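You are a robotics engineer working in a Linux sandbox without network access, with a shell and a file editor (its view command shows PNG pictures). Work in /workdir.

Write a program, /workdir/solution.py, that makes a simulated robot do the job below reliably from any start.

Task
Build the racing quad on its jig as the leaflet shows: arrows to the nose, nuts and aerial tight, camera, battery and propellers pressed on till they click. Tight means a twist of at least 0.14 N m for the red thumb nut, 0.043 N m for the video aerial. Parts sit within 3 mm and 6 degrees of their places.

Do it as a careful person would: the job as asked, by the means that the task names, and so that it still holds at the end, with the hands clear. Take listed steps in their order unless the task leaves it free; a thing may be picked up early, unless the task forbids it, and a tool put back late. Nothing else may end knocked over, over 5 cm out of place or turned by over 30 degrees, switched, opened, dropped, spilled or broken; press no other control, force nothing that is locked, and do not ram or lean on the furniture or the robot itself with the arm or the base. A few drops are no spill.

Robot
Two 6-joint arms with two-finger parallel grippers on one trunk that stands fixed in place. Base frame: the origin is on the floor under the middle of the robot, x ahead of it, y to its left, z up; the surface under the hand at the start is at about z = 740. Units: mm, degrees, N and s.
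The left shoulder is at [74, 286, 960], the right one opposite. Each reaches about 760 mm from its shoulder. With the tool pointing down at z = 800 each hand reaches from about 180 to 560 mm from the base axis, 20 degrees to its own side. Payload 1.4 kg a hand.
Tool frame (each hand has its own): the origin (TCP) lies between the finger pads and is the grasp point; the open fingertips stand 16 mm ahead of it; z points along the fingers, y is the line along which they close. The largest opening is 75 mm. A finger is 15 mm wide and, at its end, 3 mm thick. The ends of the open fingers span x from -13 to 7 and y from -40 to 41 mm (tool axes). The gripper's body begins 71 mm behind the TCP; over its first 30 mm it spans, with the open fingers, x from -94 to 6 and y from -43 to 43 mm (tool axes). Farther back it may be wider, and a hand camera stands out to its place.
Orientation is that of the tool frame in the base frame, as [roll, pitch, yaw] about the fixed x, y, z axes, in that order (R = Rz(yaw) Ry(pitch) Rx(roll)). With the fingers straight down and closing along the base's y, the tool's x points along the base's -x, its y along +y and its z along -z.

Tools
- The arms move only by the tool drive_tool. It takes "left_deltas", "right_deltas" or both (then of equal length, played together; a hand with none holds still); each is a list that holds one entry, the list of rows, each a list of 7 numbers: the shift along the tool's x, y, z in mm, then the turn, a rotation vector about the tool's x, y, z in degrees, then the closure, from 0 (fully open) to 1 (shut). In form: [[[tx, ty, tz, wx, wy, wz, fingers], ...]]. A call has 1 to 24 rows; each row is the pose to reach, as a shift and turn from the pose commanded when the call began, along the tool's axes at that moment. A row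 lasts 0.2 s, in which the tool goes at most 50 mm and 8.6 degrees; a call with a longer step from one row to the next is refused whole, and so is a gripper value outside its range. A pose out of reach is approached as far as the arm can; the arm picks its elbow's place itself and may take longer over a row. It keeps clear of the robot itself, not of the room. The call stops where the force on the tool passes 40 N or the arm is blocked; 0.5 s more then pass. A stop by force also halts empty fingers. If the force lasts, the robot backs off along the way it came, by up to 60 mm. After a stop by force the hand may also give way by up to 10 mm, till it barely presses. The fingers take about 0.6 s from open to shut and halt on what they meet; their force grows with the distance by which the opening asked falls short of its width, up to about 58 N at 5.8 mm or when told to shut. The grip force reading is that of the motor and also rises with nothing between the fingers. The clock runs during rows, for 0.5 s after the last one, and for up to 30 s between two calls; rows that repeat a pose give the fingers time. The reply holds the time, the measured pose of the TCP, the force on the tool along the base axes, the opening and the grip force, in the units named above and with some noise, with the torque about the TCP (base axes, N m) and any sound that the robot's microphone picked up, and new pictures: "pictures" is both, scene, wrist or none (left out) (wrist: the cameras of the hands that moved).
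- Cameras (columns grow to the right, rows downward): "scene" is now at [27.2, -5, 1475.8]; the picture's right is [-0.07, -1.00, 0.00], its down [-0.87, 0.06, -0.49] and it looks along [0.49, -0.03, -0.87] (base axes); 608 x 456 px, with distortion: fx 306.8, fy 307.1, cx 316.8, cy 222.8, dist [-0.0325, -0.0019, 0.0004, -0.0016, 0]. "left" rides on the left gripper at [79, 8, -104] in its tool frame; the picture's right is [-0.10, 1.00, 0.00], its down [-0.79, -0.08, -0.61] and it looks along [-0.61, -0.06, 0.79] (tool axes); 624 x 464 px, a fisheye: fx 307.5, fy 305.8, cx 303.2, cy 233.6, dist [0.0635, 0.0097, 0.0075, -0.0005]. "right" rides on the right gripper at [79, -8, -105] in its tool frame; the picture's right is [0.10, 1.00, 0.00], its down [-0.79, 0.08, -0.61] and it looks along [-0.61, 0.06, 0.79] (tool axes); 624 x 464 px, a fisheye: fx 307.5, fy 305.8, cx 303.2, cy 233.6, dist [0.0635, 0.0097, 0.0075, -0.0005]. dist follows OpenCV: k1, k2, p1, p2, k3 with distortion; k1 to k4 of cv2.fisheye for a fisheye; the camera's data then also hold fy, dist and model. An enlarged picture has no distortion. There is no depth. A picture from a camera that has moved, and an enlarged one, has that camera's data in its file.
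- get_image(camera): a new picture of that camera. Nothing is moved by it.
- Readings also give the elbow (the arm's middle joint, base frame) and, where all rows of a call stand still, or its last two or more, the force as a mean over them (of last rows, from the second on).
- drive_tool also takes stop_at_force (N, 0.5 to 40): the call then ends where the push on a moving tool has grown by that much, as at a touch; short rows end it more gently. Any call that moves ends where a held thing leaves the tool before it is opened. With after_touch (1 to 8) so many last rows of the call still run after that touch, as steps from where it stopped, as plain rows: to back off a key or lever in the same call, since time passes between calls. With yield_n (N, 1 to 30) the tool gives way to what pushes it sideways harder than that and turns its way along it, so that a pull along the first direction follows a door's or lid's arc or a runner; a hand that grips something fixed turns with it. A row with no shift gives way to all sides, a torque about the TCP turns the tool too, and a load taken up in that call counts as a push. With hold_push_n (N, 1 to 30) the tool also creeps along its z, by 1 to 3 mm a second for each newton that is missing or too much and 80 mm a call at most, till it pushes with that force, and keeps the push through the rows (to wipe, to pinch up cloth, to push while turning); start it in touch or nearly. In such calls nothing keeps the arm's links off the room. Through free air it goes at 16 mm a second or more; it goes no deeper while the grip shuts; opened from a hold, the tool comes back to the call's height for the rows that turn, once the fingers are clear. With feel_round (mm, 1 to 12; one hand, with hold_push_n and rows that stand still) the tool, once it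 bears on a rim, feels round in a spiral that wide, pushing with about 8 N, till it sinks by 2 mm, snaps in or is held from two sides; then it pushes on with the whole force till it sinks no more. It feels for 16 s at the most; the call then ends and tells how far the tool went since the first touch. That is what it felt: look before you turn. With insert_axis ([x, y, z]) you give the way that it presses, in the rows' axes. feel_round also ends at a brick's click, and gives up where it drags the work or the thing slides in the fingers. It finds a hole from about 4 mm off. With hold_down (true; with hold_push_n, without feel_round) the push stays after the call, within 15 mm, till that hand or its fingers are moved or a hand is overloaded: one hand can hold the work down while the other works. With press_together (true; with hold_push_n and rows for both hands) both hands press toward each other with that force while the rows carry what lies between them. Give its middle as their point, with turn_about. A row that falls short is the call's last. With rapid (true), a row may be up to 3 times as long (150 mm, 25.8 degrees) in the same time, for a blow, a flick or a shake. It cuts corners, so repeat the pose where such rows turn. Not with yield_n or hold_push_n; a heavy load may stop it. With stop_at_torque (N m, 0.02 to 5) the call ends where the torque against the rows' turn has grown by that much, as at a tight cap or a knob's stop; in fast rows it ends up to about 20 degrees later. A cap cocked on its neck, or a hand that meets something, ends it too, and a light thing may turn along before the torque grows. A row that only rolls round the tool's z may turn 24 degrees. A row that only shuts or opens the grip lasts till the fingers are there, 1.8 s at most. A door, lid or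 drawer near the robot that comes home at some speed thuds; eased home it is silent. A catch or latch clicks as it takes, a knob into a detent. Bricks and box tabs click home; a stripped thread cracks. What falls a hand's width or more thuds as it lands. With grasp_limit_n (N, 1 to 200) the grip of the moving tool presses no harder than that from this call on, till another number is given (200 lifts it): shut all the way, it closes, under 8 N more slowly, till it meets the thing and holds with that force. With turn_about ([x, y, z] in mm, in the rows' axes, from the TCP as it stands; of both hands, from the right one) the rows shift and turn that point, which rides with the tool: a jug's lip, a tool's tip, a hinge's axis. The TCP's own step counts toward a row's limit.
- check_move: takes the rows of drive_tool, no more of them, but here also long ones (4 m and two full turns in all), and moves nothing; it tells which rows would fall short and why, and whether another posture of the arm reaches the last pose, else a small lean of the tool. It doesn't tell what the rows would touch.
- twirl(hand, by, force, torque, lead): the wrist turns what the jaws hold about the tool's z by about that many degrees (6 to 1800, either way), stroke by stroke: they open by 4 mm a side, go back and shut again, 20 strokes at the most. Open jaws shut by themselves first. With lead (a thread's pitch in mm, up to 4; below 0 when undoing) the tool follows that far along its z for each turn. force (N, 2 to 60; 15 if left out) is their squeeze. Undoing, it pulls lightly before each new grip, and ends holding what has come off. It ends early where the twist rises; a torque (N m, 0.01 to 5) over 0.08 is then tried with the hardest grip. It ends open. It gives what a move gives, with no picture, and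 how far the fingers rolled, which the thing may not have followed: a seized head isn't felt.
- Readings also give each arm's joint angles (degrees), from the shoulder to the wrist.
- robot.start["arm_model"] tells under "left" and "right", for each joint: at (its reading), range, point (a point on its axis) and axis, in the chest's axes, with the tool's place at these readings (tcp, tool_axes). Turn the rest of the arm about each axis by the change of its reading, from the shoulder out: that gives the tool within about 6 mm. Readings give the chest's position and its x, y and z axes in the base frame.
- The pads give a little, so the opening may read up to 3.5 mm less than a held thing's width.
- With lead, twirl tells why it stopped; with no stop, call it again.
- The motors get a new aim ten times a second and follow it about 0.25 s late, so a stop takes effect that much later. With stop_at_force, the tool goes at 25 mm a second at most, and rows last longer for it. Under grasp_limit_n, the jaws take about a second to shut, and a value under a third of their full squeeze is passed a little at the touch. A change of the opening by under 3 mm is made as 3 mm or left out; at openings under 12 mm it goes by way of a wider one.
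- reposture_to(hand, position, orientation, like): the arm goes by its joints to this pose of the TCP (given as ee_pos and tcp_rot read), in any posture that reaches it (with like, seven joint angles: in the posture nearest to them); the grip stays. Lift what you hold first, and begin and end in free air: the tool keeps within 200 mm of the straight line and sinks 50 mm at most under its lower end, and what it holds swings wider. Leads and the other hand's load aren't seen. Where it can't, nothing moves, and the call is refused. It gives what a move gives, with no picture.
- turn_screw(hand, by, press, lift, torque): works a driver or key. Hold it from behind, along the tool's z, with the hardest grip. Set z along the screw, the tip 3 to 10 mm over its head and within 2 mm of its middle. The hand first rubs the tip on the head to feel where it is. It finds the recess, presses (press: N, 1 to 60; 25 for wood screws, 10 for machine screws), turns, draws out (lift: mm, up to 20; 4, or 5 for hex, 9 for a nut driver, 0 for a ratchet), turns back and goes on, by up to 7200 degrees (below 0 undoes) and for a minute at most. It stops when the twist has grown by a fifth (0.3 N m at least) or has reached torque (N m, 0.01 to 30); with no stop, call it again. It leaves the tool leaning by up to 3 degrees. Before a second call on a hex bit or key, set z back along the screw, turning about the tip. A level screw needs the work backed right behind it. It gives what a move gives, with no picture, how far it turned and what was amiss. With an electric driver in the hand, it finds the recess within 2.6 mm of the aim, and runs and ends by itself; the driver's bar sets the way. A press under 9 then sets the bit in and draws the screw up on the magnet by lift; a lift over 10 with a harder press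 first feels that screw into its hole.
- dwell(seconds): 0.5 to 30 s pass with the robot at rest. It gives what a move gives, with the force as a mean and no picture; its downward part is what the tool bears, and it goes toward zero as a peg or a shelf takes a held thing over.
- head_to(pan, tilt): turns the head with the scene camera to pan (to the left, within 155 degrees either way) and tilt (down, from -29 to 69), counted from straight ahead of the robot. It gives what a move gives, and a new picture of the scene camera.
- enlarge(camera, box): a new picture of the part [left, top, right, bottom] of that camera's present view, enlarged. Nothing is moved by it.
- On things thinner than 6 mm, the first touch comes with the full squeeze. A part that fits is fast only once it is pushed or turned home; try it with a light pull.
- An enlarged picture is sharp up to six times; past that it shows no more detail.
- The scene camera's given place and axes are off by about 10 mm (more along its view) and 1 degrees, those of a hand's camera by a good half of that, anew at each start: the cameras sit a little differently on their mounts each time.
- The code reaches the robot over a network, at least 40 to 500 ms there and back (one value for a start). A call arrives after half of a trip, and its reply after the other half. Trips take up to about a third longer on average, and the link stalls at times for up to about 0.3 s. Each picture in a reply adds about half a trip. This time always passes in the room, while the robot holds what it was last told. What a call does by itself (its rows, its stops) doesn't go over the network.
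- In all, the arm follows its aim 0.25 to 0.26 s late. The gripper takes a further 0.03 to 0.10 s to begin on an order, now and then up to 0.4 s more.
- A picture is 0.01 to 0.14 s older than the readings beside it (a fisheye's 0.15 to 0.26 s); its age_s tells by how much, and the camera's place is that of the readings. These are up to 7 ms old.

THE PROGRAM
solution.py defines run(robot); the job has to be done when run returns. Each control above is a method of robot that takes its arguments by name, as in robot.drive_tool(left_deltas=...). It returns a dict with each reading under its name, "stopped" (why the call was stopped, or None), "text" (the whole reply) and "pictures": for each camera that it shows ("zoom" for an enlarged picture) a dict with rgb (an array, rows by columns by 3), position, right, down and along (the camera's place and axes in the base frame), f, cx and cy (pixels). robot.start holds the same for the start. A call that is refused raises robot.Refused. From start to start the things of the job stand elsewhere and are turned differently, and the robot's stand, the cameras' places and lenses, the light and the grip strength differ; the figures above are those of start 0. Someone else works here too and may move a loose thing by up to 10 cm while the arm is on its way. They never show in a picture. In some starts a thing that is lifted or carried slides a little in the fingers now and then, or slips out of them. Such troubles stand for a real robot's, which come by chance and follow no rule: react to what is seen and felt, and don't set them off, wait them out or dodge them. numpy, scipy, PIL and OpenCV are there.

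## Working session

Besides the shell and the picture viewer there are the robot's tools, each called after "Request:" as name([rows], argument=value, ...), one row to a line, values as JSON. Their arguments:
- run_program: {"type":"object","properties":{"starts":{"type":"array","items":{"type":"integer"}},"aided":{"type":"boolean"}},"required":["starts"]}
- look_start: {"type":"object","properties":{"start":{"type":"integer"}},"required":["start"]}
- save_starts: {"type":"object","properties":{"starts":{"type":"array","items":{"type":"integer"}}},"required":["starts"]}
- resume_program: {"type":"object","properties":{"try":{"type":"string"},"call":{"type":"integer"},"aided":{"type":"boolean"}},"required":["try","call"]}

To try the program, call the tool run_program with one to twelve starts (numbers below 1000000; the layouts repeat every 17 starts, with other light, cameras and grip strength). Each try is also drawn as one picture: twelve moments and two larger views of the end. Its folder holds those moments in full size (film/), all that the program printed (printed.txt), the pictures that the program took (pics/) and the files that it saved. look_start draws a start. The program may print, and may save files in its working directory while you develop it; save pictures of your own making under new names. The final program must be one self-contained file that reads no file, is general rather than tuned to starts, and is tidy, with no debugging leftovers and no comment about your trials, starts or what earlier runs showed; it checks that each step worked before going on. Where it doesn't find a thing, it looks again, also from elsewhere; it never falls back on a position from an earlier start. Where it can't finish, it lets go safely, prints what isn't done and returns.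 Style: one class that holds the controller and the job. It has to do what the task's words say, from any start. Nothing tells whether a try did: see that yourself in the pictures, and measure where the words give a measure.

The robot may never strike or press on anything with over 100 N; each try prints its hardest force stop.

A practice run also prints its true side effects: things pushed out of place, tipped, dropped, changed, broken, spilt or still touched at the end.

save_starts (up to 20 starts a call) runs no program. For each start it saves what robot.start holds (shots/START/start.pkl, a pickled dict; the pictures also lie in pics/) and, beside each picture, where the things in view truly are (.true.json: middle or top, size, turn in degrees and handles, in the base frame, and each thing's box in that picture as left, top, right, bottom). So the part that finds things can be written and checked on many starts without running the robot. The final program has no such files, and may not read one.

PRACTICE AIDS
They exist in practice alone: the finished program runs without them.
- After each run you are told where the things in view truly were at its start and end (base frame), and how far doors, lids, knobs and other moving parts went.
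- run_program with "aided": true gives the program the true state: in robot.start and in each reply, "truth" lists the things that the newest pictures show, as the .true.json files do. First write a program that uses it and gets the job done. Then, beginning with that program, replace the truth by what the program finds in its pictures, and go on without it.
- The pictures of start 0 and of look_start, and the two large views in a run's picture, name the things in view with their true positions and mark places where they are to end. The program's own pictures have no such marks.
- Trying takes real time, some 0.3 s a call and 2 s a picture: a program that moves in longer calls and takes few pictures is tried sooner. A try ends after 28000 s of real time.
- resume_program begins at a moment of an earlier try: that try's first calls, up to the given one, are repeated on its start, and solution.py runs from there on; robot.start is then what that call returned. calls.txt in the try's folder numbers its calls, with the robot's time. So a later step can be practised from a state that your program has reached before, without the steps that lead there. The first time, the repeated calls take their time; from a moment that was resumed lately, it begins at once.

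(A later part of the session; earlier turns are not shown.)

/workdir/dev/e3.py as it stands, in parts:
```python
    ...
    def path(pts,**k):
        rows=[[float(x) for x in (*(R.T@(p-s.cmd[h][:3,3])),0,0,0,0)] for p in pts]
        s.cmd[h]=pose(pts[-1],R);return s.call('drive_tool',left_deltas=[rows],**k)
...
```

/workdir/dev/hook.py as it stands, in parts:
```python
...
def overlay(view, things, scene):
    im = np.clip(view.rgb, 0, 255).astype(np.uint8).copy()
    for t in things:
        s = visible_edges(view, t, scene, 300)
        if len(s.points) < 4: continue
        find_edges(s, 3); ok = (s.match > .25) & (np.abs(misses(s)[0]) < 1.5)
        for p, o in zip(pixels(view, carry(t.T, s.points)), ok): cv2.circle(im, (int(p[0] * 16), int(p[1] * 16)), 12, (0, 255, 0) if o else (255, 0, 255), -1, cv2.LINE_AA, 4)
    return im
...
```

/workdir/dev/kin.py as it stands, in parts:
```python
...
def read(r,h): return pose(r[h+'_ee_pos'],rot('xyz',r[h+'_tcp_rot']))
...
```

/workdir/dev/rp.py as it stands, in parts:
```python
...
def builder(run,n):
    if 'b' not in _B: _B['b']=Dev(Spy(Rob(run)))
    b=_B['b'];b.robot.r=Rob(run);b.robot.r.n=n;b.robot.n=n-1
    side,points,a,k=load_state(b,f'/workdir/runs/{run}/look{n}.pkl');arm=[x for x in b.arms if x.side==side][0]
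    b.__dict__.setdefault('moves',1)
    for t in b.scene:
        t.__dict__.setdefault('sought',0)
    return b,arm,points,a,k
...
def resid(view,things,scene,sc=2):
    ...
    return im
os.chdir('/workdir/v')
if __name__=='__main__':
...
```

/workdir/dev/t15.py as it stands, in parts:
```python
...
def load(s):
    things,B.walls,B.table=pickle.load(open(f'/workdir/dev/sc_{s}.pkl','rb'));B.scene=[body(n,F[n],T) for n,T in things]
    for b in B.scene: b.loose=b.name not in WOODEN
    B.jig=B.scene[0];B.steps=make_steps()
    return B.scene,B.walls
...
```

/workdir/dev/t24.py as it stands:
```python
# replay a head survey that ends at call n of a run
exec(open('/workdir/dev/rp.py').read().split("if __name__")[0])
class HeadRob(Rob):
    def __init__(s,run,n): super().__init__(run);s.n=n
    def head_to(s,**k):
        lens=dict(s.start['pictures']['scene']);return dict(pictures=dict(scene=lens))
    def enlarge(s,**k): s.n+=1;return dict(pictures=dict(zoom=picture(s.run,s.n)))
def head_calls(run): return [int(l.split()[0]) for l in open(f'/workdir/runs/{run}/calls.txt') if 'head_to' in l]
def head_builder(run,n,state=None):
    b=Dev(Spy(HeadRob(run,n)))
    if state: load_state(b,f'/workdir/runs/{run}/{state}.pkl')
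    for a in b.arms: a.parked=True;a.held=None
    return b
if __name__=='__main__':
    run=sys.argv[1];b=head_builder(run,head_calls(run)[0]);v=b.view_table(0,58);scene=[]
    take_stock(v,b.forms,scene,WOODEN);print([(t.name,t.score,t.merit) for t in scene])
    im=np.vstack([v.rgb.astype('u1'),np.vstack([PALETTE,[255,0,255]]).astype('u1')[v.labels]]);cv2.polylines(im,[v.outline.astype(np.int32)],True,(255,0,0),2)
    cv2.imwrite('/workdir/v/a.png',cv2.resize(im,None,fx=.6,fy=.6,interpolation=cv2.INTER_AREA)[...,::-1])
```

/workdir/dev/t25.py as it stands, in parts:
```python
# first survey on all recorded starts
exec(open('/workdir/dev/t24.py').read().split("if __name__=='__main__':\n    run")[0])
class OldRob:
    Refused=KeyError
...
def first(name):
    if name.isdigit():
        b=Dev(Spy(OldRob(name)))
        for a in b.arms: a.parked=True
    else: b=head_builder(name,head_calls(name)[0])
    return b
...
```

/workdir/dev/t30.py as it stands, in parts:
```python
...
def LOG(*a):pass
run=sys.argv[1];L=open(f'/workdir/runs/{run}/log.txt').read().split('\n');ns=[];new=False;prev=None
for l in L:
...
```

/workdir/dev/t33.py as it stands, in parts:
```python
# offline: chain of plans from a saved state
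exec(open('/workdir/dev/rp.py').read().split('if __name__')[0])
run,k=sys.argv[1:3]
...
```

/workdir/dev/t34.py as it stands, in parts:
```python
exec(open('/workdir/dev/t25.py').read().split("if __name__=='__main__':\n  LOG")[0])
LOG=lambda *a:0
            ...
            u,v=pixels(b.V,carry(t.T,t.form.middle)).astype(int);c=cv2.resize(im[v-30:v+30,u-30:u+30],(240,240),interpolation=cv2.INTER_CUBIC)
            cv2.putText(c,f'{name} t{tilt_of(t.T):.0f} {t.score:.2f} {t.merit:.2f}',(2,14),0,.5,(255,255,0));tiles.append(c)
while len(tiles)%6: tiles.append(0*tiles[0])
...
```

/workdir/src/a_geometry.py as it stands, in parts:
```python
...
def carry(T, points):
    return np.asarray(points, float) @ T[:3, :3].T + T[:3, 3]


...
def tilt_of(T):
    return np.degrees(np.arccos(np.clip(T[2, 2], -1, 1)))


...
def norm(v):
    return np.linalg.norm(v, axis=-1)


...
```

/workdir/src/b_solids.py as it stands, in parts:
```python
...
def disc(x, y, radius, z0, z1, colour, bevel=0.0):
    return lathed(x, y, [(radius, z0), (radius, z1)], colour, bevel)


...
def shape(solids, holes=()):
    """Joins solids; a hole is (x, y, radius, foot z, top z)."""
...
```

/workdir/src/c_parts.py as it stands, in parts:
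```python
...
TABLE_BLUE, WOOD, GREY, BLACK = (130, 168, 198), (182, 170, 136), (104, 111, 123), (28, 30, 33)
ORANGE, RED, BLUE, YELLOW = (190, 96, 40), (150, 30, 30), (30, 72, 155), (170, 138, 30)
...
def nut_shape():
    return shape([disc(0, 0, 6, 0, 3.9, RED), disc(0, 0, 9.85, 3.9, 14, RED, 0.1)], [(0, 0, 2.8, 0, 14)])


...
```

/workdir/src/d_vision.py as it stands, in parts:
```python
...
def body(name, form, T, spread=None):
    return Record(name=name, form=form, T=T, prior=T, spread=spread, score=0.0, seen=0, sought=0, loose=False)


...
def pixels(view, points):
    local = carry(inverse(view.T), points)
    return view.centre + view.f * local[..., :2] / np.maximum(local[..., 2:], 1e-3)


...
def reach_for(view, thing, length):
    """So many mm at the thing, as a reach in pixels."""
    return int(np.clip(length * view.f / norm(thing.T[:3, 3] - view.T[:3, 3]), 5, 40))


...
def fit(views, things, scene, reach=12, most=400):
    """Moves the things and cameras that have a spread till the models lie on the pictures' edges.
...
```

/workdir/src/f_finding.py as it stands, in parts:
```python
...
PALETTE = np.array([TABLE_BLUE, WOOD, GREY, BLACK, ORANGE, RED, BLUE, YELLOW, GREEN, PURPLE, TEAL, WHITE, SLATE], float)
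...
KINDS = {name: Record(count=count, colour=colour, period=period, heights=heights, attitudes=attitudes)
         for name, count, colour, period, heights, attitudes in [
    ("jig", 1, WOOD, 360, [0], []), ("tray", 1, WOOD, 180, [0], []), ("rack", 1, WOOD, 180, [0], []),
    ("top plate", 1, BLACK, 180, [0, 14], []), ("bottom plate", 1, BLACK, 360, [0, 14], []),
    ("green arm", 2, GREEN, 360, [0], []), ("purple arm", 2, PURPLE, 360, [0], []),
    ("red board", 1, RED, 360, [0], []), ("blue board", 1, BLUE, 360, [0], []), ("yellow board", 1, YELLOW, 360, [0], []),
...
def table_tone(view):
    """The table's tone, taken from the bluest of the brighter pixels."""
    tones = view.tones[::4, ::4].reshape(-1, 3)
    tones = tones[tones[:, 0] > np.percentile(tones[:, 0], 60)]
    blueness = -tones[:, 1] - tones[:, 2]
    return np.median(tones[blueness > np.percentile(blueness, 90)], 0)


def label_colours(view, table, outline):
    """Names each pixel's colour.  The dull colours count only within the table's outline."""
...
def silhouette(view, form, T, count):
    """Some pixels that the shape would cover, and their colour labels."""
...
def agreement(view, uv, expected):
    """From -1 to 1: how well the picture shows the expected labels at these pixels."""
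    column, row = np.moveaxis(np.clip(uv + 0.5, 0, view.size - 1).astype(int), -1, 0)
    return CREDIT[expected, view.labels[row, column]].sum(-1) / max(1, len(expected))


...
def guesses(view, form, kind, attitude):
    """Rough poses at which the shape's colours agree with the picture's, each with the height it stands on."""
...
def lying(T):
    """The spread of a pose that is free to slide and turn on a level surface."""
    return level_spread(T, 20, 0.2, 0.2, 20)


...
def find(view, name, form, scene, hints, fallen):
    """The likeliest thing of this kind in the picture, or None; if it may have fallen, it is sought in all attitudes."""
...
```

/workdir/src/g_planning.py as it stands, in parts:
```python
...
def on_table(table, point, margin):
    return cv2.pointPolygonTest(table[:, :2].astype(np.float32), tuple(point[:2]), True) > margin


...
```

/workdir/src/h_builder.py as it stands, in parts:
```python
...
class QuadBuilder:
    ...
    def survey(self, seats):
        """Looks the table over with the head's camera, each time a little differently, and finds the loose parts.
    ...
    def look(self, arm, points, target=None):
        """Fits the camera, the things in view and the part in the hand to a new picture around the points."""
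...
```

View /workdir/v/a.png

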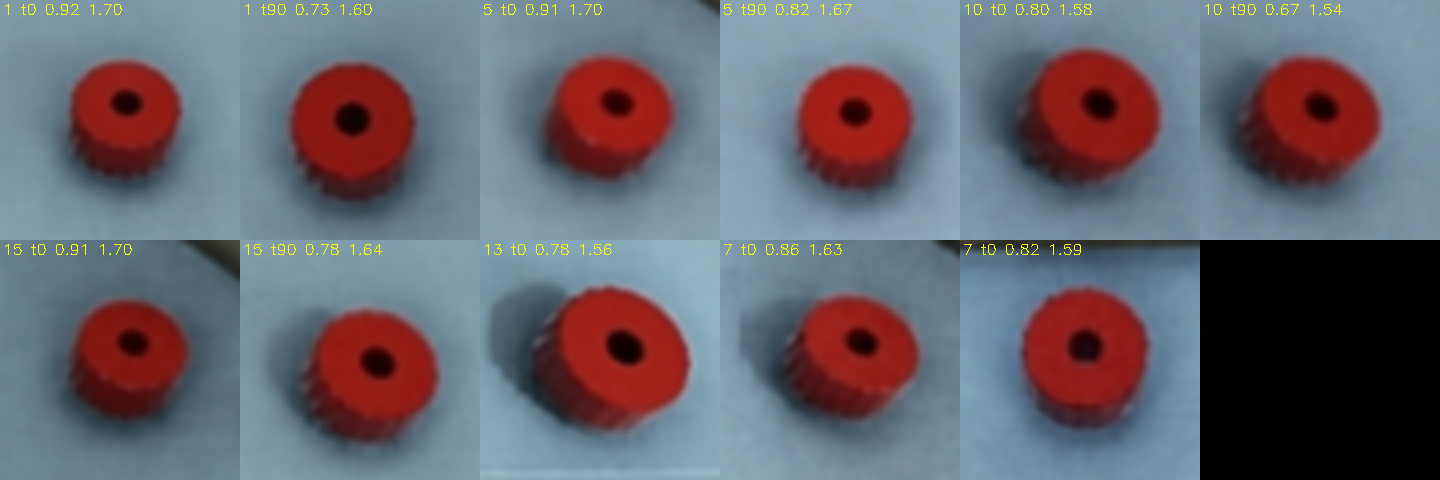

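```bash
cd /workdir && sed -n 1,162p src/b_solids.py | grep -v '^$'; sed -n 36,150p src/d_vision.py | grep -v '^$'
```

```text
# ---------------------------------------------------------------- solid models
# A shape is a set of convex solids, pierced by upright holes.  Its edges are kept as rows of
# (centre, tangent, outward direction, radius of the rounding, reach of the rounding, side).
def edge_rows(points, tangent, normal_a, normal_b, bevel):
    points, tangent, normal_a, normal_b = np.broadcast_arrays(points, tangent, normal_a, normal_b)
    outward = unit(normal_a + normal_b)
    reach = dot(outward, normal_a)[:, None]
    centre = points - outward * bevel / reach
    return np.hstack([centre, tangent, outward, 0 * reach + bevel, reach, 0 * reach])
def along(a, b, spacing=1.5):
    count = max(1, round(norm(b - a) / spacing + 0.013))
    return a + (b - a) * ((np.arange(count) + 0.5) / count)[:, None]
def rim(x, y, radius, z, slope_a, slope_b, bevel=0.0):
    """A round edge between two faces whose normals are given as (outward, upward)."""
    count = max(12, round(4 * radius + 0.013))
    angle = np.arange(count) * 2 * np.pi / count
    out = np.c_[np.cos(angle), np.sin(angle), 0 * angle]
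    return edge_rows(out * radius + (x, y, z), np.cross(UP, out), out * slope_a[0] + UP * slope_a[1],
                     out * slope_b[0] + UP * slope_b[1], bevel)
def solid(corners, colour, edges):
    hull = ConvexHull(corners)
    faces = hull.equations[np.unique(hull.equations.round(4) + 0.0, axis=0, return_index=True)[1]]
    return Record(corners=np.asarray(corners, float), faces=faces, colour=colour, edges=edges, volume=hull.volume)
def slab(outline, z0, z1, colour, bevel=0.0):
    """A convex outline, given anticlockwise, drawn up from z0 to z1."""
    foot = np.c_[outline, np.full(len(outline), z0)]
    top = foot + UP * (z1 - z0)
    tangents = unit(np.roll(foot, -1, 0) - foot)
    normals = np.cross(tangents, UP)
    edges = []
    for i in range(len(foot)):
        j = (i + 1) % len(foot)
        edges.append(edge_rows(along(top[i], top[j]), tangents[i], normals[i], UP, bevel))
        if z1 - z0 > 0.5:
            edges.append(edge_rows(along(foot[i], foot[j]), tangents[i], normals[i], -UP, bevel))
            edges.append(edge_rows(along(foot[j], top[j]), UP, normals[i], normals[j], bevel))
    return solid(np.vstack([foot, top]), colour, np.vstack(edges))
def box(x0, x1, y0, y1, z0, z1, colour, bevel=0.0):
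    return slab([(x0, y0), (x1, y0), (x1, y1), (x0, y1)], z0, z1, colour, bevel)
def rounded(half_x, half_y, radius):
    """The outline of a rectangle with round corners."""
    angles = np.radians([(quarter + t) * 90 for quarter in range(4) for t in (0, 0.25, 0.5, 0.75, 1)])
    signs = np.repeat([(1, 1), (-1, 1), (-1, -1), (1, -1)], 5, 0)
    return signs * (half_x - radius, half_y - radius) + radius * np.c_[np.cos(angles), np.sin(angles)]
def lathed(x, y, profile, colour, bevel=0.0):
    """A convex round body on an upright axis; the profile lists (radius, z) from below."""
    profile = np.array(profile, float)
    runs = unit(np.diff(profile, axis=0))
    slopes = [(0, -1), *np.c_[runs[:, 1], -runs[:, 0]], (0, 1)]
    edges = [rim(x, y, r, z, slopes[i], slopes[i + 1], bevel) for i, (r, z) in enumerate(profile)]
    for a, b in zip(profile, profile[1:]):
        edges += [[(x, y, z, 0, 0, 1, 0, 0, 0, r, 1, side) for r, z in along(a, b) for side in (-1, 1)]]
    sides = 16 if len(profile) < 3 else 12
    angle = np.arange(sides) * 2 * np.pi / sides
    corners = [(x + 1.01 * r * np.cos(a), y + 1.01 * r * np.sin(a), z) for r, z in profile for a in angle]
    return solid(corners, colour, np.vstack(edges))
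def disc(x, y, radius, z0, z1, colour, bevel=0.0):
    return lathed(x, y, [(radius, z0), (radius, z1)], colour, bevel)
def faceted(corners, colour, bevel=0.0):
    """The convex hull of some corners."""
    hull, edges = ConvexHull(corners), []
    for i, triangle in enumerate(hull.simplices):
        for k, j in enumerate(hull.neighbors[i]):
            normal_a, normal_b = hull.equations[[i, j], :3]
            if j > i and normal_a @ normal_b < 0.97:
                a, b = hull.points[np.delete(triangle, k)]
                edges.append(edge_rows(along(a, b, 1.0), unit(b - a), normal_a, normal_b, bevel))
    return solid(corners, colour, np.vstack(edges))
def moved(piece, T):
    edges = piece.edges.copy()
    edges[:, :3] = carry(T, edges[:, :3])
    edges[:, 3:6], edges[:, 6:9] = edges[:, 3:6] @ T[:3, :3].T, edges[:, 6:9] @ T[:3, :3].T
    return solid(carry(T, piece.corners), piece.colour, edges)
def arrow(x0, x1, x2, y, half_shaft, half_head, z, colour):
    """A printed arrow that points along x."""
    return [box(x0, x1, y - half_shaft, y + half_shaft, z - 0.3, z + 0.05, colour),
            slab([(x1, y - half_head), (x2, y), (x1, y + half_head)], z - 0.3, z + 0.05, colour)]
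def shape(solids, holes=()):
    """Joins solids; a hole is (x, y, radius, foot z, top z)."""
    faces = np.tile([0, 0, 0, -1.0], (len(solids), max(len(s.faces) for s in solids), 1))
    for k, s in enumerate(solids):
        faces[k, :len(s.faces)] = s.faces
    edges = [s.edges for s in solids]
    for x, y, radius, z0, z1 in holes:
        edges += [rim(x, y, radius, z1, (-1, 0), (0, 1)), rim(x, y, radius, z0, (-1, 0), (0, -1))]
    middles = np.array([(s.corners.min(0) + s.corners.max(0)) / 2 for s in solids])
    radii = np.array([norm(s.corners - m).max() for s, m in zip(solids, middles)])
    corners = np.vstack([s.corners for s in solids])
    middle = (corners.min(0) + corners.max(0)) / 2
    return Record(solids=solids, faces=faces, colours=np.array([s.colour for s in solids], float), holes=holes,
                  edges=np.vstack(edges), middles=middles, radii=radii, corners=corners, middle=middle,
                  radius=norm(corners - middle).max(), centre=np.average(middles, 0, [s.volume for s in solids]))
def cast(form, eye, rays):
    """How far each ray from the eye goes till it meets the shape, and the colour and normal there."""
    depth, colour, normal = np.full(len(rays), np.inf), np.zeros((len(rays), 3)), np.zeros((len(rays), 3))
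    offsets = form.middles - eye
    ray, piece = np.nonzero(dot(offsets, offsets) - (rays @ offsets.T) ** 2 < form.radii ** 2)
    if not len(ray):
        return depth, colour, normal
    faces, ways = form.faces[piece], rays[ray]
    rate = np.einsum("nkj,nj->nk", faces[..., :3], ways)
    rate[rate == 0] = 1e-12
    crossing = -(form.faces[..., :3] @ eye + form.faces[..., 3])[piece] / rate
    entries = np.where(rate < 0, crossing, -np.inf)
    face = entries.argmax(1)
    enter, leave = entries.max(1), np.where(rate > 0, crossing, np.inf).min(1)
    normals = faces[np.arange(len(ray)), face, :3]
    for x, y, radius, _, _ in form.holes:
        start = eye[:2] - (x, y)
        inside = norm(start + ways[:, :2] * np.maximum(enter, 0)[:, None]) < radius
        a, b = dot(ways[inside, :2], ways[inside, :2]) + 1e-12, ways[inside, :2] @ start
        enter[inside] = (np.sqrt(np.maximum(b * b - a * (start @ start - radius ** 2), 0)) - b) / a
        normals[inside] = -UP
    hits = np.nonzero((enter < leave) & (enter > 0))[0]
    hits = hits[np.argsort(-enter[hits])]
    depth[ray[hits]], colour[ray[hits]], normal[ray[hits]] = enter[hits], form.colours[piece[hits]], normals[hits]
    return depth, colour, normal
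def edge_points(form, eye):
    """Where the shape's edges show from the eye: points, tangents, and which of them are outlines."""
    centre, tangent, outward = form.edges[:, :3], form.edges[:, 3:6], form.edges[:, 6:9]
    radius, reach, side = form.edges[:, 9:].T
    sight = unit(centre - eye)
    across = unit(np.cross(tangent, sight))
    lean = dot(across, outward)
    across *= np.where(side != 0, side, np.sign(lean))[:, None]
    outline = (side != 0) | (np.abs(lean) > reach)
    points = centre + radius[:, None] * np.where(outline[:, None], across, outward)
    usable = (outline | (dot(outward, sight) < 0)) & (np.abs(dot(tangent, sight)) < 0.97)
    return Record(points=points, tangent=tangent, across=across, outline=outline, usable=usable,
                  bevel=np.where(side != 0, 0, radius), bulge=np.abs(side) * np.sqrt(2 * radius / (1.02 - dot(tangent, sight) ** 2)))
def tone(rgb):
    """Colours as brightness and two hues, in which a change of light is only an offset."""
    return (np.log(np.asarray(rgb, np.float32) + 10) @ OPPONENT.T).astype(np.float32)
def camera_pose(picture):
    axes = np.array([picture["right"], picture["down"], picture["along"]]).T
    return pose(picture["position"], Rotation.from_matrix(axes).as_matrix())
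def make_view(picture, T=None, spread=None):
    rgb = picture["rgb"].astype(np.float32)
    view = body("view", None, camera_pose(picture) if T is None else T, spread)
    view.f, view.centre, view.size = picture["f"], np.array([picture["cx"], picture["cy"]]), np.array(rgb.shape[1::-1])
    view.riders = []
    view.rgb, view.tones = cv2.GaussianBlur(rgb, (0, 0), 0.6), tone(cv2.GaussianBlur(rgb, (0, 0), 1.0))
    return view
def pixels(view, points):
    local = carry(inverse(view.T), points)
    return view.centre + view.f * local[..., :2] / np.maximum(local[..., 2:], 1e-3)
def sight_lines(view, uv):
    xy = (np.asarray(uv, float) - view.centre) / view.f
    return unit(np.concatenate([xy, np.ones_like(xy[..., :1])], -1)) @ view.T[:3, :3].T
def on_plane(view, uv, z):
    rays = sight_lines(view, uv)
    return view.T[:3, 3] + rays * (z - view.T[2, 3]) / np.minimum(rays[..., 2:], -1e-3)
def in_frame(view, uv, margin=0):
    return ((uv >= margin) & (uv <= view.size - 1 - margin)).all(-1)
def reach_for(view, thing, length):
    """So many mm at the thing, as a reach in pixels."""
    return int(np.clip(length * view.f / norm(thing.T[:3, 3] - view.T[:3, 3]), 5, 40))
def read_pixels(image, uv):
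    uv = uv.astype(np.float32)
    grid = uv.reshape(len(uv), -1, 2)
    found = cv2.remap(image, grid, None, cv2.INTER_LINEAR, borderMode=cv2.BORDER_REPLICATE)
    return found.reshape(*uv.shape[:-1], *image.shape[2:])
def trace(scene, eye, rays):
    """What the rays meet among the bodies or on the table: depth, shaded colour and which body."""
    depth = (TABLE_Z - eye[2]) / np.minimum(rays[:, 2], -1e-3)
    colour, owner = np.tile(np.array(TABLE_BLUE, float), (len(rays), 1)), np.full(len(rays), -1)
    for k, thing in enumerate(scene):
        back = inverse(thing.T)
        local_eye, local_rays = carry(back, eye), rays @ back[:3, :3].T
        offset = thing.form.middle - local_eye
        near = np.nonzero(offset @ offset - (local_rays @ offset) ** 2 < thing.form.radius ** 2)[0]
        if len(near):
            d, c, n = cast(thing.form, local_eye, local_rays[near])
            first = (d < depth[near]) | (np.isfinite(d) & (owner[near] < 0))
            shade = 0.58 + 0.42 * (n[first] @ thing.T[2, :3]).clip(-0.6, 1)
            depth[near[first]], colour[near[first]], owner[near[first]] = d[first], c[first] * shade[:, None], k
    return depth, colour, owner
def visible_edges(view, thing, scene, most=400):
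    """Samples of the body's edges that should show in the view, with the tones on their two sides."""
    eye = view.T[:3, 3]
    edge = edge_points(thing.form, carry(inverse(thing.T), eye))
    index = np.nonzero(edge.usable & in_frame(view, pixels(view, carry(thing.T, edge.points)), 4))[0]
    if len(index) > 3 * most:
        index = index[np.linspace(0, len(index) - 1, 3 * most).astype(int)]
    points, across = carry(thing.T, edge.points[index]), edge.across[index] @ thing.T[:3, :3].T
    distance = norm(points - eye)
    gap = np.maximum(1.5 * distance / view.f, 0.35 + 0.45 * edge.bevel[index])
    sides = np.vstack([points - across * gap[:, None], points + across * gap[:, None]])
    for rider, T in view.riders:
        rider.T = view.T @ T
    scene = [thing] + [other for other in scene + [rider for rider, _ in view.riders] if other is not thing]
    depth, colour, owner = trace(scene, eye, unit(sides - eye))
    depth, tones, owner = depth.reshape(2, -1) - distance, tone(colour).reshape(2, -1, 3), owner.reshape(2, -1)
    slack = 4 * gap + 0.5 + edge.bulge[index] * np.sqrt(gap)
    at_edge = (owner == 0) & (np.abs(depth) < slack)
    keep = np.where(edge.outline[index], at_edge[0] & (depth[1] > -4 * gap - 0.5), at_edge[0] & at_edge[1])
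    keep &= norm(tones[1] - tones[0]) > 0.16
    keep = np.nonzero(keep)[0]
    if len(keep) > most:
        keep = keep[np.linspace(0, len(keep) - 1, most).astype(int)]
    index, points = index[keep], points[keep]
    uv = pixels(view, points)
    tangent = unit(pixels(view, points + 0.1 * edge.tangent[index] @ thing.T[:3, :3].T) - uv)
    normal = tangent[:, ::-1] * (1, -1)
    normal *= np.sign(dot(normal, pixels(view, points + 0.1 * across[keep]) - uv))[:, None]
    return Record(view=view, thing=thing, index=index, points=edge.points[index], normal=normal,
                  inner=tones[0, keep], outer=tones[1, keep], outline=edge.outline[index])
def likeness(seen, expected):
    """From 0 to 1: how well steps of tone across an edge agree with the expected ones; shading may add to these."""
    shading = np.clip(seen[..., :1] - expected[..., :1], -0.35, 0.35)
    expected = expected + shading * np.float32([1, 0, 0])
    square = np.maximum(dot(expected, expected), 0.04)
    share = dot(seen, expected) / square
    miss = np.sqrt(np.maximum(dot(seen, seen) / square - share ** 2, 0))
    return np.clip(np.minimum(1.6 * share, 1) - 0.9 * miss / np.maximum(share, 0.6), 0, 1)
def find_edges(samples, reach):
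    """Looks across each sampled edge, up to reach pixels either way, for its place in the picture."""
    view, normal = samples.view, samples.normal
    uv = pixels(view, carry(samples.thing.T, samples.points))
    offsets = np.arange(-reach - 3, reach + 4)
    line = uv[:, None] + offsets[:, None] * normal[:, None]
```

```bash
cd /workdir && cat > dev/t35.py <<'E'
# nut attitudes: head views of all recorded starts, and hand views; prints best merit by tilt class
exec(open('/workdir/dev/t25.py').read().split("if __name__=='__main__':\n  LOG")[0])
LOG=lambda *a:0
import copy
if not os.path.exists('/workdir/dev/nuts.pkl'):
    D=[]
    for name in '0 1 2 3 4 5 6 7 9 10 11 12 13 14 15'.split():
        b=first(name);vt=b.view_table
        def keep(*a): b.V=vt(*a);b.LB=b.V.labels.copy();return b.V
        b.view_table=keep;b.survey(b.steps[0]);V=b.V
        for t in b.scene:
            if t.name=='nut':
                u,v=pixels(V,carry(t.T,t.form.middle)).astype(int)-45;W=copy.copy(V);sl=np.s_[v:v+90,u:u+90]
                W.rgb,W.tones,W.labels,W.on_table=V.rgb[sl],V.tones[sl],b.LB[sl],V.on_table[sl];W.centre=V.centre-(u,v);W.size=np.array(W.rgb.shape[1::-1])
                D.append((name,{k:np.array(x) if isinstance(x,np.ndarray) else x for k,x in vars(W).items()},False))
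    exec(open('/workdir/dev/rp.py').read().split("os.chdir")[0].split("def LOG")[1].split('\n',1)[1])
    for run,ns in [('033_start24',[1152,1167,1184,1199,1218,1237,1253,1285,1303]),('033_start26',[])]+[(r,None) for r in ('028_start20','028_start21','028_start22','028_start23')]:
        L=open(f'/workdir/runs/{run}/log.txt').read().split('\n');ns=[];new=False
        for l in L:
            if l.startswith(' pick nut'): new=True
            if 'LOOK' in l and new: ns.append(int(l.split()[0]));new=False
        for n in ns[:12]:
            b,arm,points,a,k=builder(run,n);t=a[0];V=b.look(arm,points,*a);V.spread=None;label_colours(V,table_tone(V),b.table)
            r=int(30*V.f/norm((t.T-V.T)[:3,3]));u,v=(pixels(V,carry(t.T,t.form.middle)).astype(int)-r).clip(0);W=copy.copy(V);sl=np.s_[v:v+2*r,u:u+2*r]
            W.rgb,W.tones,W.labels,W.on_table=V.rgb[sl],V.tones[sl],V.labels[sl],V.on_table[sl];W.centre=V.centre-(u,v);W.size=np.array(W.rgb.shape[1::-1]);W.riders=[]
            D.append((f'{run[-2:]}:{n}',{k:np.array(x) if isinstance(x,np.ndarray) else x for k,x in vars(W).items()},True))
    pickle.dump(D,open('/workdir/dev/nuts.pkl','wb'))
D=pickle.load(open('/workdir/dev/nuts.pkl','rb'))
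exec(' '.join(sys.argv[1:]))
form=nut_shape();tiles=[];out=[]
for name,d,hand in D:
    V=Record(**d);t=find(V,'nut',form,[],[],hand)
    im=overlay(V,[t] if t and 0 else [],[]);c=cv2.resize(im,(150,150),interpolation=cv2.INTER_CUBIC)
    cv2.putText(c,f'{name}',(2,12),0,.45,(255,255,0))
    if t: cv2.putText(c,f't{tilt_of(t.T):.0f} {t.score:.2f} {t.merit:.2f}',(2,144),0,.45,(255,255,0))
    tiles.append(c);out.append(f'{name}=' + (f't{tilt_of(t.T):.0f}/{t.merit:.2f}' if t else 'NONE'))
print(' '.join(out))
while len(tiles)%10: tiles.append(0*tiles[0])
cv2.imwrite('/workdir/v/a.png',np.vstack([np.hstack(tiles[k:k+10]) for k in range(0,len(tiles),10)])[...,::-1])
E
time python dev/t35.py pass
```

```text
Traceback (most recent call last):
  File "/workdir/dev/t35.py", line 10, in <module>
    b.view_table=keep;b.survey(b.steps[0]);V=b.V
                      ~~~~~~~~^^^^^^^^^^^^
  File "/workdir/dev/hook.py", line 92, in survey
    super().survey(seats)
    ~~~~~~~~~~~~~~^^^^^^^
  File "/workdir/src/h_builder.py", line 208, in survey
    self.find_fixtures(view)
    ~~~~~~~~~~~~~~~~~~^^^^^^
  File "/workdir/src/h_builder.py", line 177, in find_fixtures
    best_twin(view, scene[0], scene)
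    ~~~~~~~~~^^^^^^^^^^^^^^^^^^^^^^^
  File "/workdir/src/f_finding.py", line 305, in best_twin
    twins = [seek(view, body(thing.name, thing.form, turned_about_middle(thing, angles)),
             ~~~~^^^^^^^^^^^^^^^^^^^^^^^^^^^^^^^^^^^^^^^^^^^^^^^^^^^^^^^^^^^^^^^^^^^^^^^^
  File "/workdir/src/d_vision.py", line 280, in seek
    camera, trials = copy(view), []
                     ~~~~^^^^^^
TypeError: 'module' object is not callable. Did you mean: 'copy.copy(...)'?

real	0m1.894s
user	0m1.750s
sys	0m0.140s
```

View /workdir/v/a.png

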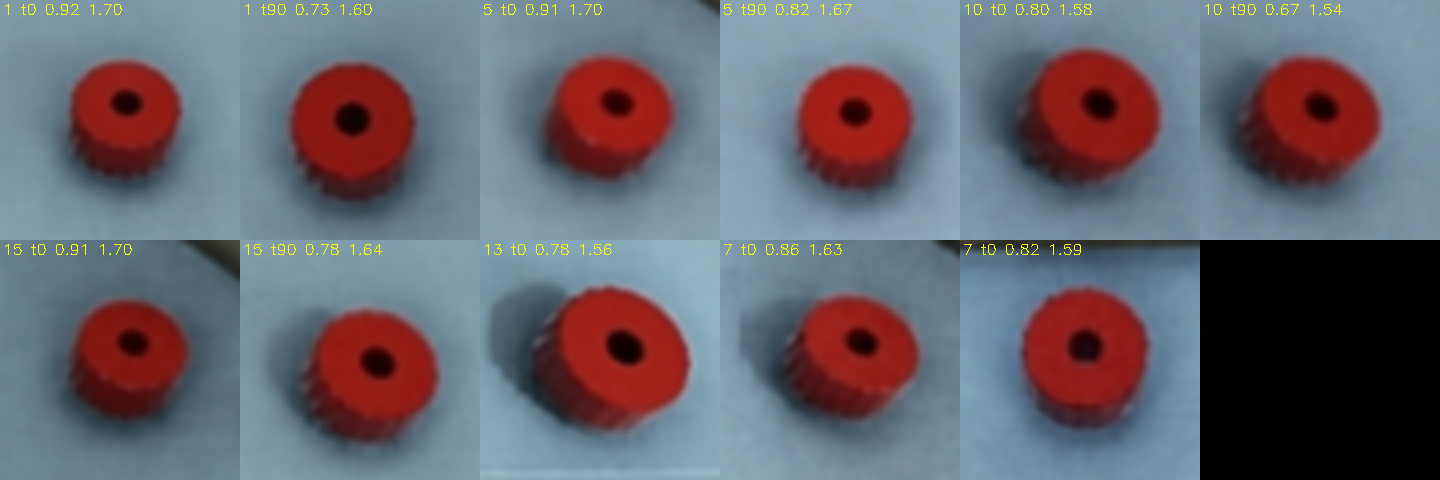

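```bash
cd /workdir && sed -i '/^import copy$/d; s/copy\.copy/copy/g' dev/t35.py && time python dev/t35.py pass
```

```text
Traceback (most recent call last):
  File "/workdir/dev/t35.py", line 22, in <module>
    b,arm,points,a,k=builder(run,n);t=a[0];V=b.look(arm,points,*a);V.spread=None;label_colours(V,table_tone(V),b.table)
                                      ~^^^
IndexError: tuple index out of range

real	2m9.693s
user	2m8.415s
sys	0m0.803s
```

View /workdir/v/a.png

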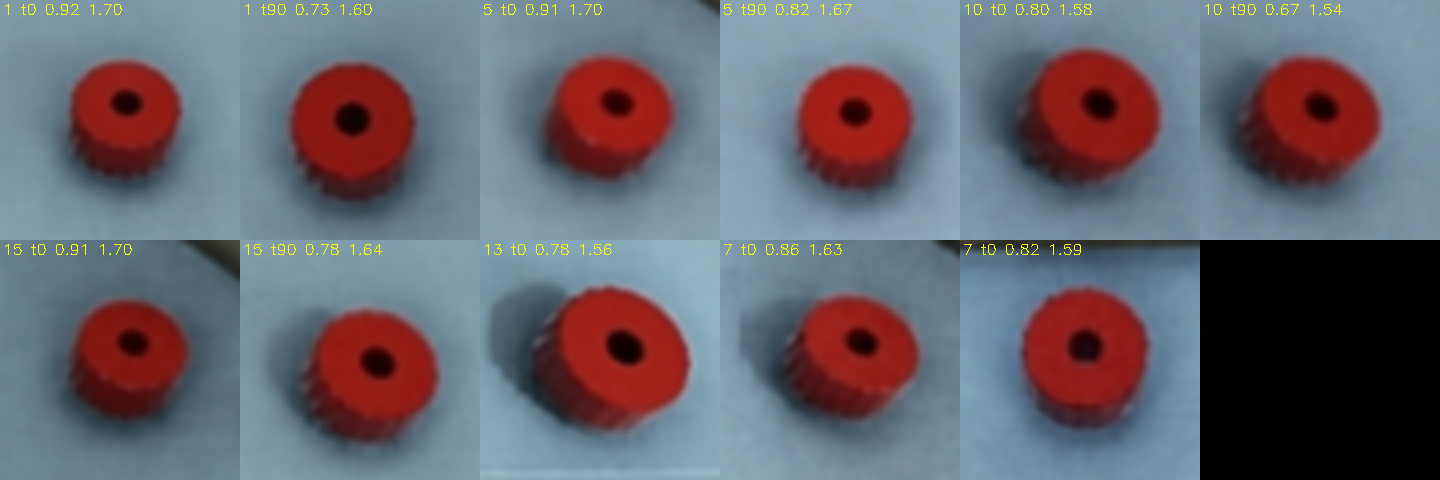

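```bash
cd /workdir && python - <<'E'
s=open('dev/t35.py').read()
s=s.replace("b,arm,points,a,k=builder(run,n);t=a[0];","b,arm,points,a,k=builder(run,n)\n            if not a: continue\n            t=a[0];")
open('dev/t35.py','w').write(s)
E
time python dev/t35.py pass 2>&1 | tail -5
```

```text
0=t0/1.69 0=t0/1.63 1=t0/1.70 1=t0/1.59 2=t0/1.63 2=t0/1.58 3=t0/1.59 3=t0/1.60 4=t0/1.65 4=t90/1.55 5=t0/1.70 5=t90/1.67 6=t0/1.62 6=t0/1.54 7=t0/1.63 7=t0/1.59 9=t0/1.89 9=t0/1.56 10=t0/1.57 10=t0/1.55 11=t0/1.59 11=t0/1.57 12=t0/1.58 12=t0/1.52 13=t0/1.56 14=t0/1.69 14=t0/1.53 15=t0/1.70 15=t90/1.64 24:1127=t0/1.59 24:1152=t43/1.45 24:1167=t0/1.71 24:1184=t3/1.66 24:1200=t1/1.43 24:1219=t0/1.59 24:1237=t57/1.56 24:1253=t180/1.66 24:1270=t180/1.78 24:1286=t90/1.75 24:1303=t90/1.66 24:1319=t91/1.70 26:813=t1/1.58 26:838=t0/1.54 26:862=t0/1.64 26:999=NONE 26:1095=t49/1.56 26:1114=NONE 26:1148=NONE 26:1172=NONE 20:337=t1/1.48 20:461=t0/1.53 21:310=t0/1.44 21:444=t2/1.56 22:369=t0/1.61 22:507=t0/1.62 23:271=t0/1.62 23:401=t0/1.62
real	3m3.641s
user	3m2.608s
sys	0m0.888s
```

View /workdir/v/a.png

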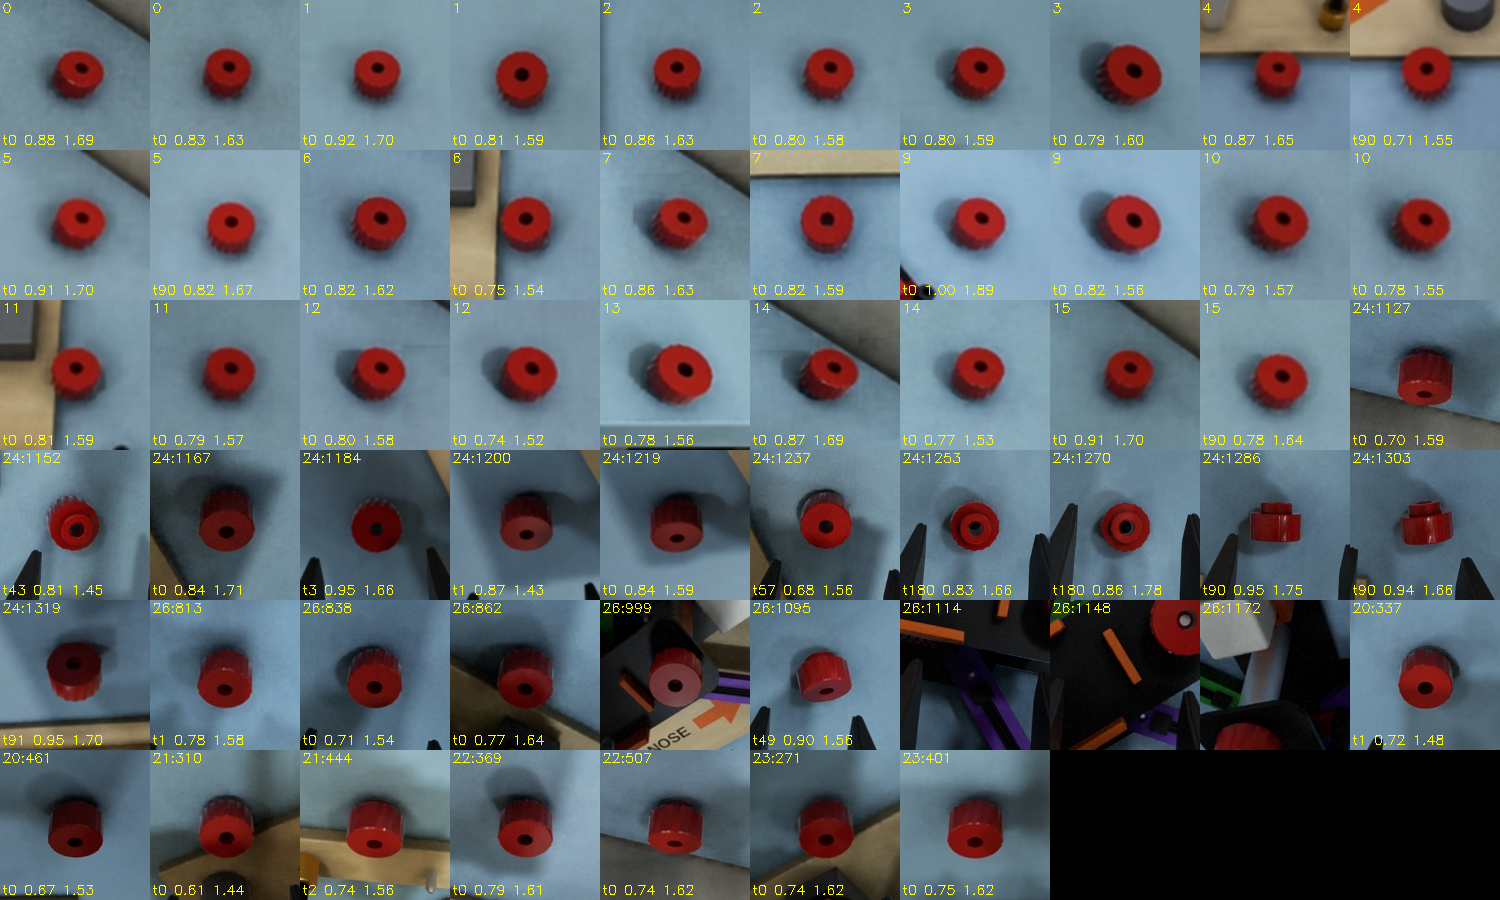

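```bash
cd /workdir && cat > v/V1.py <<'E'
def nut_shape(): return shape([disc(0, 0, 6, 0, 3.9, RED), disc(0, 0, 9.85, 3.9, 14, RED, 0.1), disc(0,0,2.7,-0.05,14.05,BLACK)])
E
cat v/V1.py > v/V2.py; echo "CREDIT[5,3]=-1.5" >> v/V2.py
(python dev/t35.py "exec(open('/workdir/v/V1.py').read())" > v/r1.txt & python dev/t35.py "exec(open('/workdir/v/V2.py').read())" > v/r2.txt; wait); cat v/r1.txt v/r2.txt
```

```text
0=t57/1.61 0=t57/1.41 1=t90/1.46 1=t57/1.55 2=t90/1.51 2=t57/1.53 3=t90/1.52 3=t90/1.56 4=t90/1.59 4=t90/1.58 5=t57/1.53 5=t90/1.66 6=t57/1.52 6=t57/1.33 7=t90/1.58 7=t90/1.57 9=t0/1.84 9=t90/1.41 10=t90/1.41 10=t90/1.47 11=t90/1.49 11=t90/1.61 12=t90/1.43 12=t90/1.41 13=t90/1.52 14=t57/1.46 14=t90/1.49 15=t90/1.72 15=t90/1.61 24:1127=t0/1.47 24:1152=t6/1.37 24:1167=t0/1.47 24:1184=t3/1.70 24:1200=t1/1.23 24:1219=t1/1.42 24:1237=t57/1.55 24:1253=t180/1.87 24:1270=t180/1.90 24:1286=t90/1.75 24:1303=t81/1.63 24:1319=t91/1.52 26:813=t0/1.40 26:838=t0/1.35 26:862=t0/1.62 26:999=NONE 26:1095=t49/1.44 26:1114=NONE 26:1148=NONE 26:1172=NONE 20:337=t1/1.33 20:461=t0/1.52 21:310=t0/1.33 21:444=t3/1.36 22:369=t0/1.44 22:507=t0/1.44 23:271=t1/1.43 23:401=t1/1.43
0=t57/1.61 0=t57/1.41 1=t90/1.44 1=t57/1.55 2=t90/1.49 2=t57/1.53 3=t90/1.51 3=t57/1.38 4=t90/1.58 4=t90/1.58 5=t57/1.53 5=t90/1.66 6=t57/1.51 6=t57/1.33 7=t57/1.49 7=t90/1.54 9=t0/1.70 9=t90/1.35 10=t90/1.50 10=t90/1.53 11=t90/1.45 11=t90/1.61 12=t90/1.42 12=t90/1.40 13=t90/1.42 14=t57/1.46 14=t90/1.49 15=t57/1.49 15=t90/1.61 24:1127=t1/1.44 24:1152=t6/1.36 24:1167=t1/1.41 24:1184=t3/1.72 24:1200=t1/1.14 24:1219=t1/1.29 24:1237=t57/1.50 24:1253=t180/1.87 24:1270=t180/1.90 24:1286=t90/1.75 24:1303=t81/1.63 24:1319=t91/1.47 26:813=t0/1.36 26:838=t0/1.31 26:862=t0/1.57 26:999=NONE 26:1095=t49/1.44 26:1114=NONE 26:1148=NONE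 26:1172=NONE 20:337=t1/1.30 20:461=t0/1.45 21:310=t2/1.15 21:444=t3/1.34 22:369=t0/1.35 22:507=t0/1.42 23:271=t1/1.39 23:401=t1/1.40
```

```bash
cd /workdir && cat > dev/t36.py <<'E'
exec(open('/workdir/dev/rp.py').read().split('if __name__')[0])
D=pickle.load(open('/workdir/dev/nuts.pkl','rb'));form=nut_shape();tiles=[]
for i in (9,11,28,35,54,56):
    name,d,hand=D[i];V=Record(**d)
    c=[]
    for att in [(0,0)]+KINDS['nut'].attitudes:
        ts=[]
        for T,h in guesses(V,form,KINDS['nut'],att):
            t=body('nut',form,T,lying(T));fit([V],[t],[],reach_for(V,t,4),200);t.ag=agreement(V,*silhouette(V,form,t.T,600));ts.append(t)
        c.append(max(ts,key=lambda t:t.score+t.ag))
    print(name,[(round(t.score,2),round(t.ag,2)) for t in c])
    col=[cv2.resize(resid(V,[t],[],4),(250,250)) if 0 else resid(V,[t],[],6) for t in (c[0],max(c[1:],key=lambda t:t.score+t.ag))]
    n=col[0].shape[0];col=[cv2.resize(x[n//4:3*n//4,n//4:3*n//4],(250,250),interpolation=cv2.INTER_AREA) for x in col]
    lab=PALETTE[V.labels].astype('u1');n=len(lab);col.append(cv2.resize(lab[n//4:3*n//4,n//4:3*n//4],(250,250),interpolation=0))
    tiles.append(np.vstack(col))
cv2.imwrite('/workdir/v/a.png',np.hstack(tiles)[...,::-1])
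E
python dev/t36.py
```

```text
4 [(np.float64(0.79), np.float64(0.77)), (np.float64(0.71), np.float64(0.86)), (np.float64(0.6), np.float64(0.79)), (np.float64(0.59), np.float64(0.85))]
5 [(np.float64(0.82), np.float64(0.75)), (np.float64(0.79), np.float64(0.87)), (np.float64(0.61), np.float64(0.78)), (np.float64(0.76), np.float64(0.83))]
15 [(np.float64(0.81), np.float64(0.77)), (np.float64(0.78), np.float64(0.88)), (np.float64(0.57), np.float64(0.79)), (np.float64(0.54), np.float64(0.89))]
24:1237 [(np.float64(0.68), np.float64(0.78)), (np.float64(0.5), np.float64(0.87)), (np.float64(0.47), np.float64(0.8)), (np.float64(0.68), np.float64(0.9))]
22:507 [(np.float64(0.74), np.float64(0.88)), (np.float64(0.31), np.float64(0.81)), (np.float64(0.32), np.float64(0.91)), (np.float64(0.27), np.float64(0.88))]
23:401 [(np.float64(0.75), np.float64(0.87)), (np.float64(0.42), np.float64(0.9)), (np.float64(0.52), np.float64(0.93)), (np.float64(0.35), np.float64(0.89))]
```

View /workdir/v/a.png

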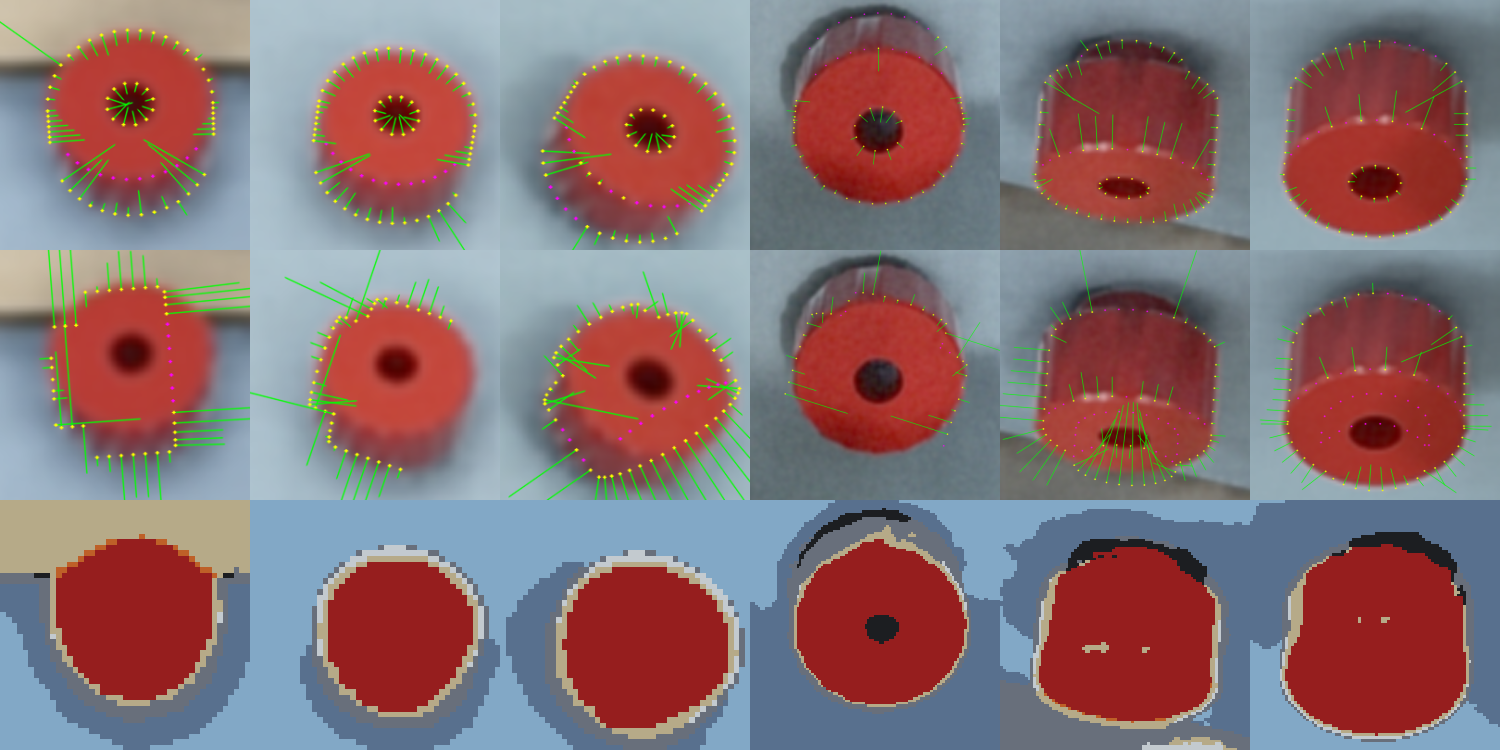

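```bash
cd /workdir && ./ed <<'E'
sub('f_','''        thing.merit = thing.score + agreement(view, *silhouette(view, form, thing.T, 600)) - handicap
''','''        thing.merit = thing.score + min(agreement(view, *silhouette(view, form, thing.T, 600)), GLOSSY.get(name, 1)) - handicap
''','''
# The turns about x and z''','''GLOSSY = {"nut": 0.74}  # the share of a thing that is sure to show its colour

# The turns about x and z''')
sub('h_','''            thing.loose, thing.sure = True, fallen or not self.moves or not KINDS[thing.name].attitudes
''','''            thing.loose, thing.sure = True, fallen or not KINDS[thing.name].attitudes or (not self.moves and tilt_of(thing.T) < 30)
''')
E
python dev/t35.py pass; grep -h -A8 "pick nut" runs/033_start24/log.txt | grep LOOK | grep -o " nu[0-9]*" | tr -d '\n'
```

```text
0=t0/1.62 0=t0/1.57 1=t0/1.66 1=t0/1.55 2=t0/1.60 2=t0/1.54 3=t0/1.54 3=t0/1.53 4=t0/1.61 4=t0/1.51 5=t0/1.65 5=t0/1.56 6=t0/1.56 6=t0/1.49 7=t0/1.60 7=t0/1.56 9=t0/1.74 9=t0/1.56 10=t0/1.53 10=t0/1.52 11=t0/1.55 11=t0/1.53 12=t0/1.54 12=t0/1.48 13=t0/1.52 14=t0/1.61 14=t0/1.51 15=t0/1.65 15=t0/1.55 24:1127=t0/1.44 24:1152=t43/1.45 24:1167=t0/1.58 24:1184=t3/1.59 24:1200=t1/1.43 24:1219=t0/1.50 24:1237=t0/1.42 24:1253=t180/1.55 24:1270=t0/1.60 24:1286=t90/1.67 24:1303=t92/1.64 24:1319=t91/1.59 26:813=t0/1.45 26:838=t0/1.45 26:862=t0/1.51 26:999=NONE 26:1095=t49/1.54 26:1114=NONE 26:1148=NONE 26:1172=NONE 20:337=t0/1.38 20:461=t0/1.41 21:310=t0/1.35 21:444=t0/1.39 22:369=t0/1.53 22:507=t0/1.48 23:271=t0/1.48 23:401=t0/1.49
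 nu72 nu82 nu31 nu51 nu18 nu33 nu42 nu14 nu37 nu27 nu27 nu33 nu24 nu43 nu28 nu30 nu24 nu28 nu40 nu60 nu66
```

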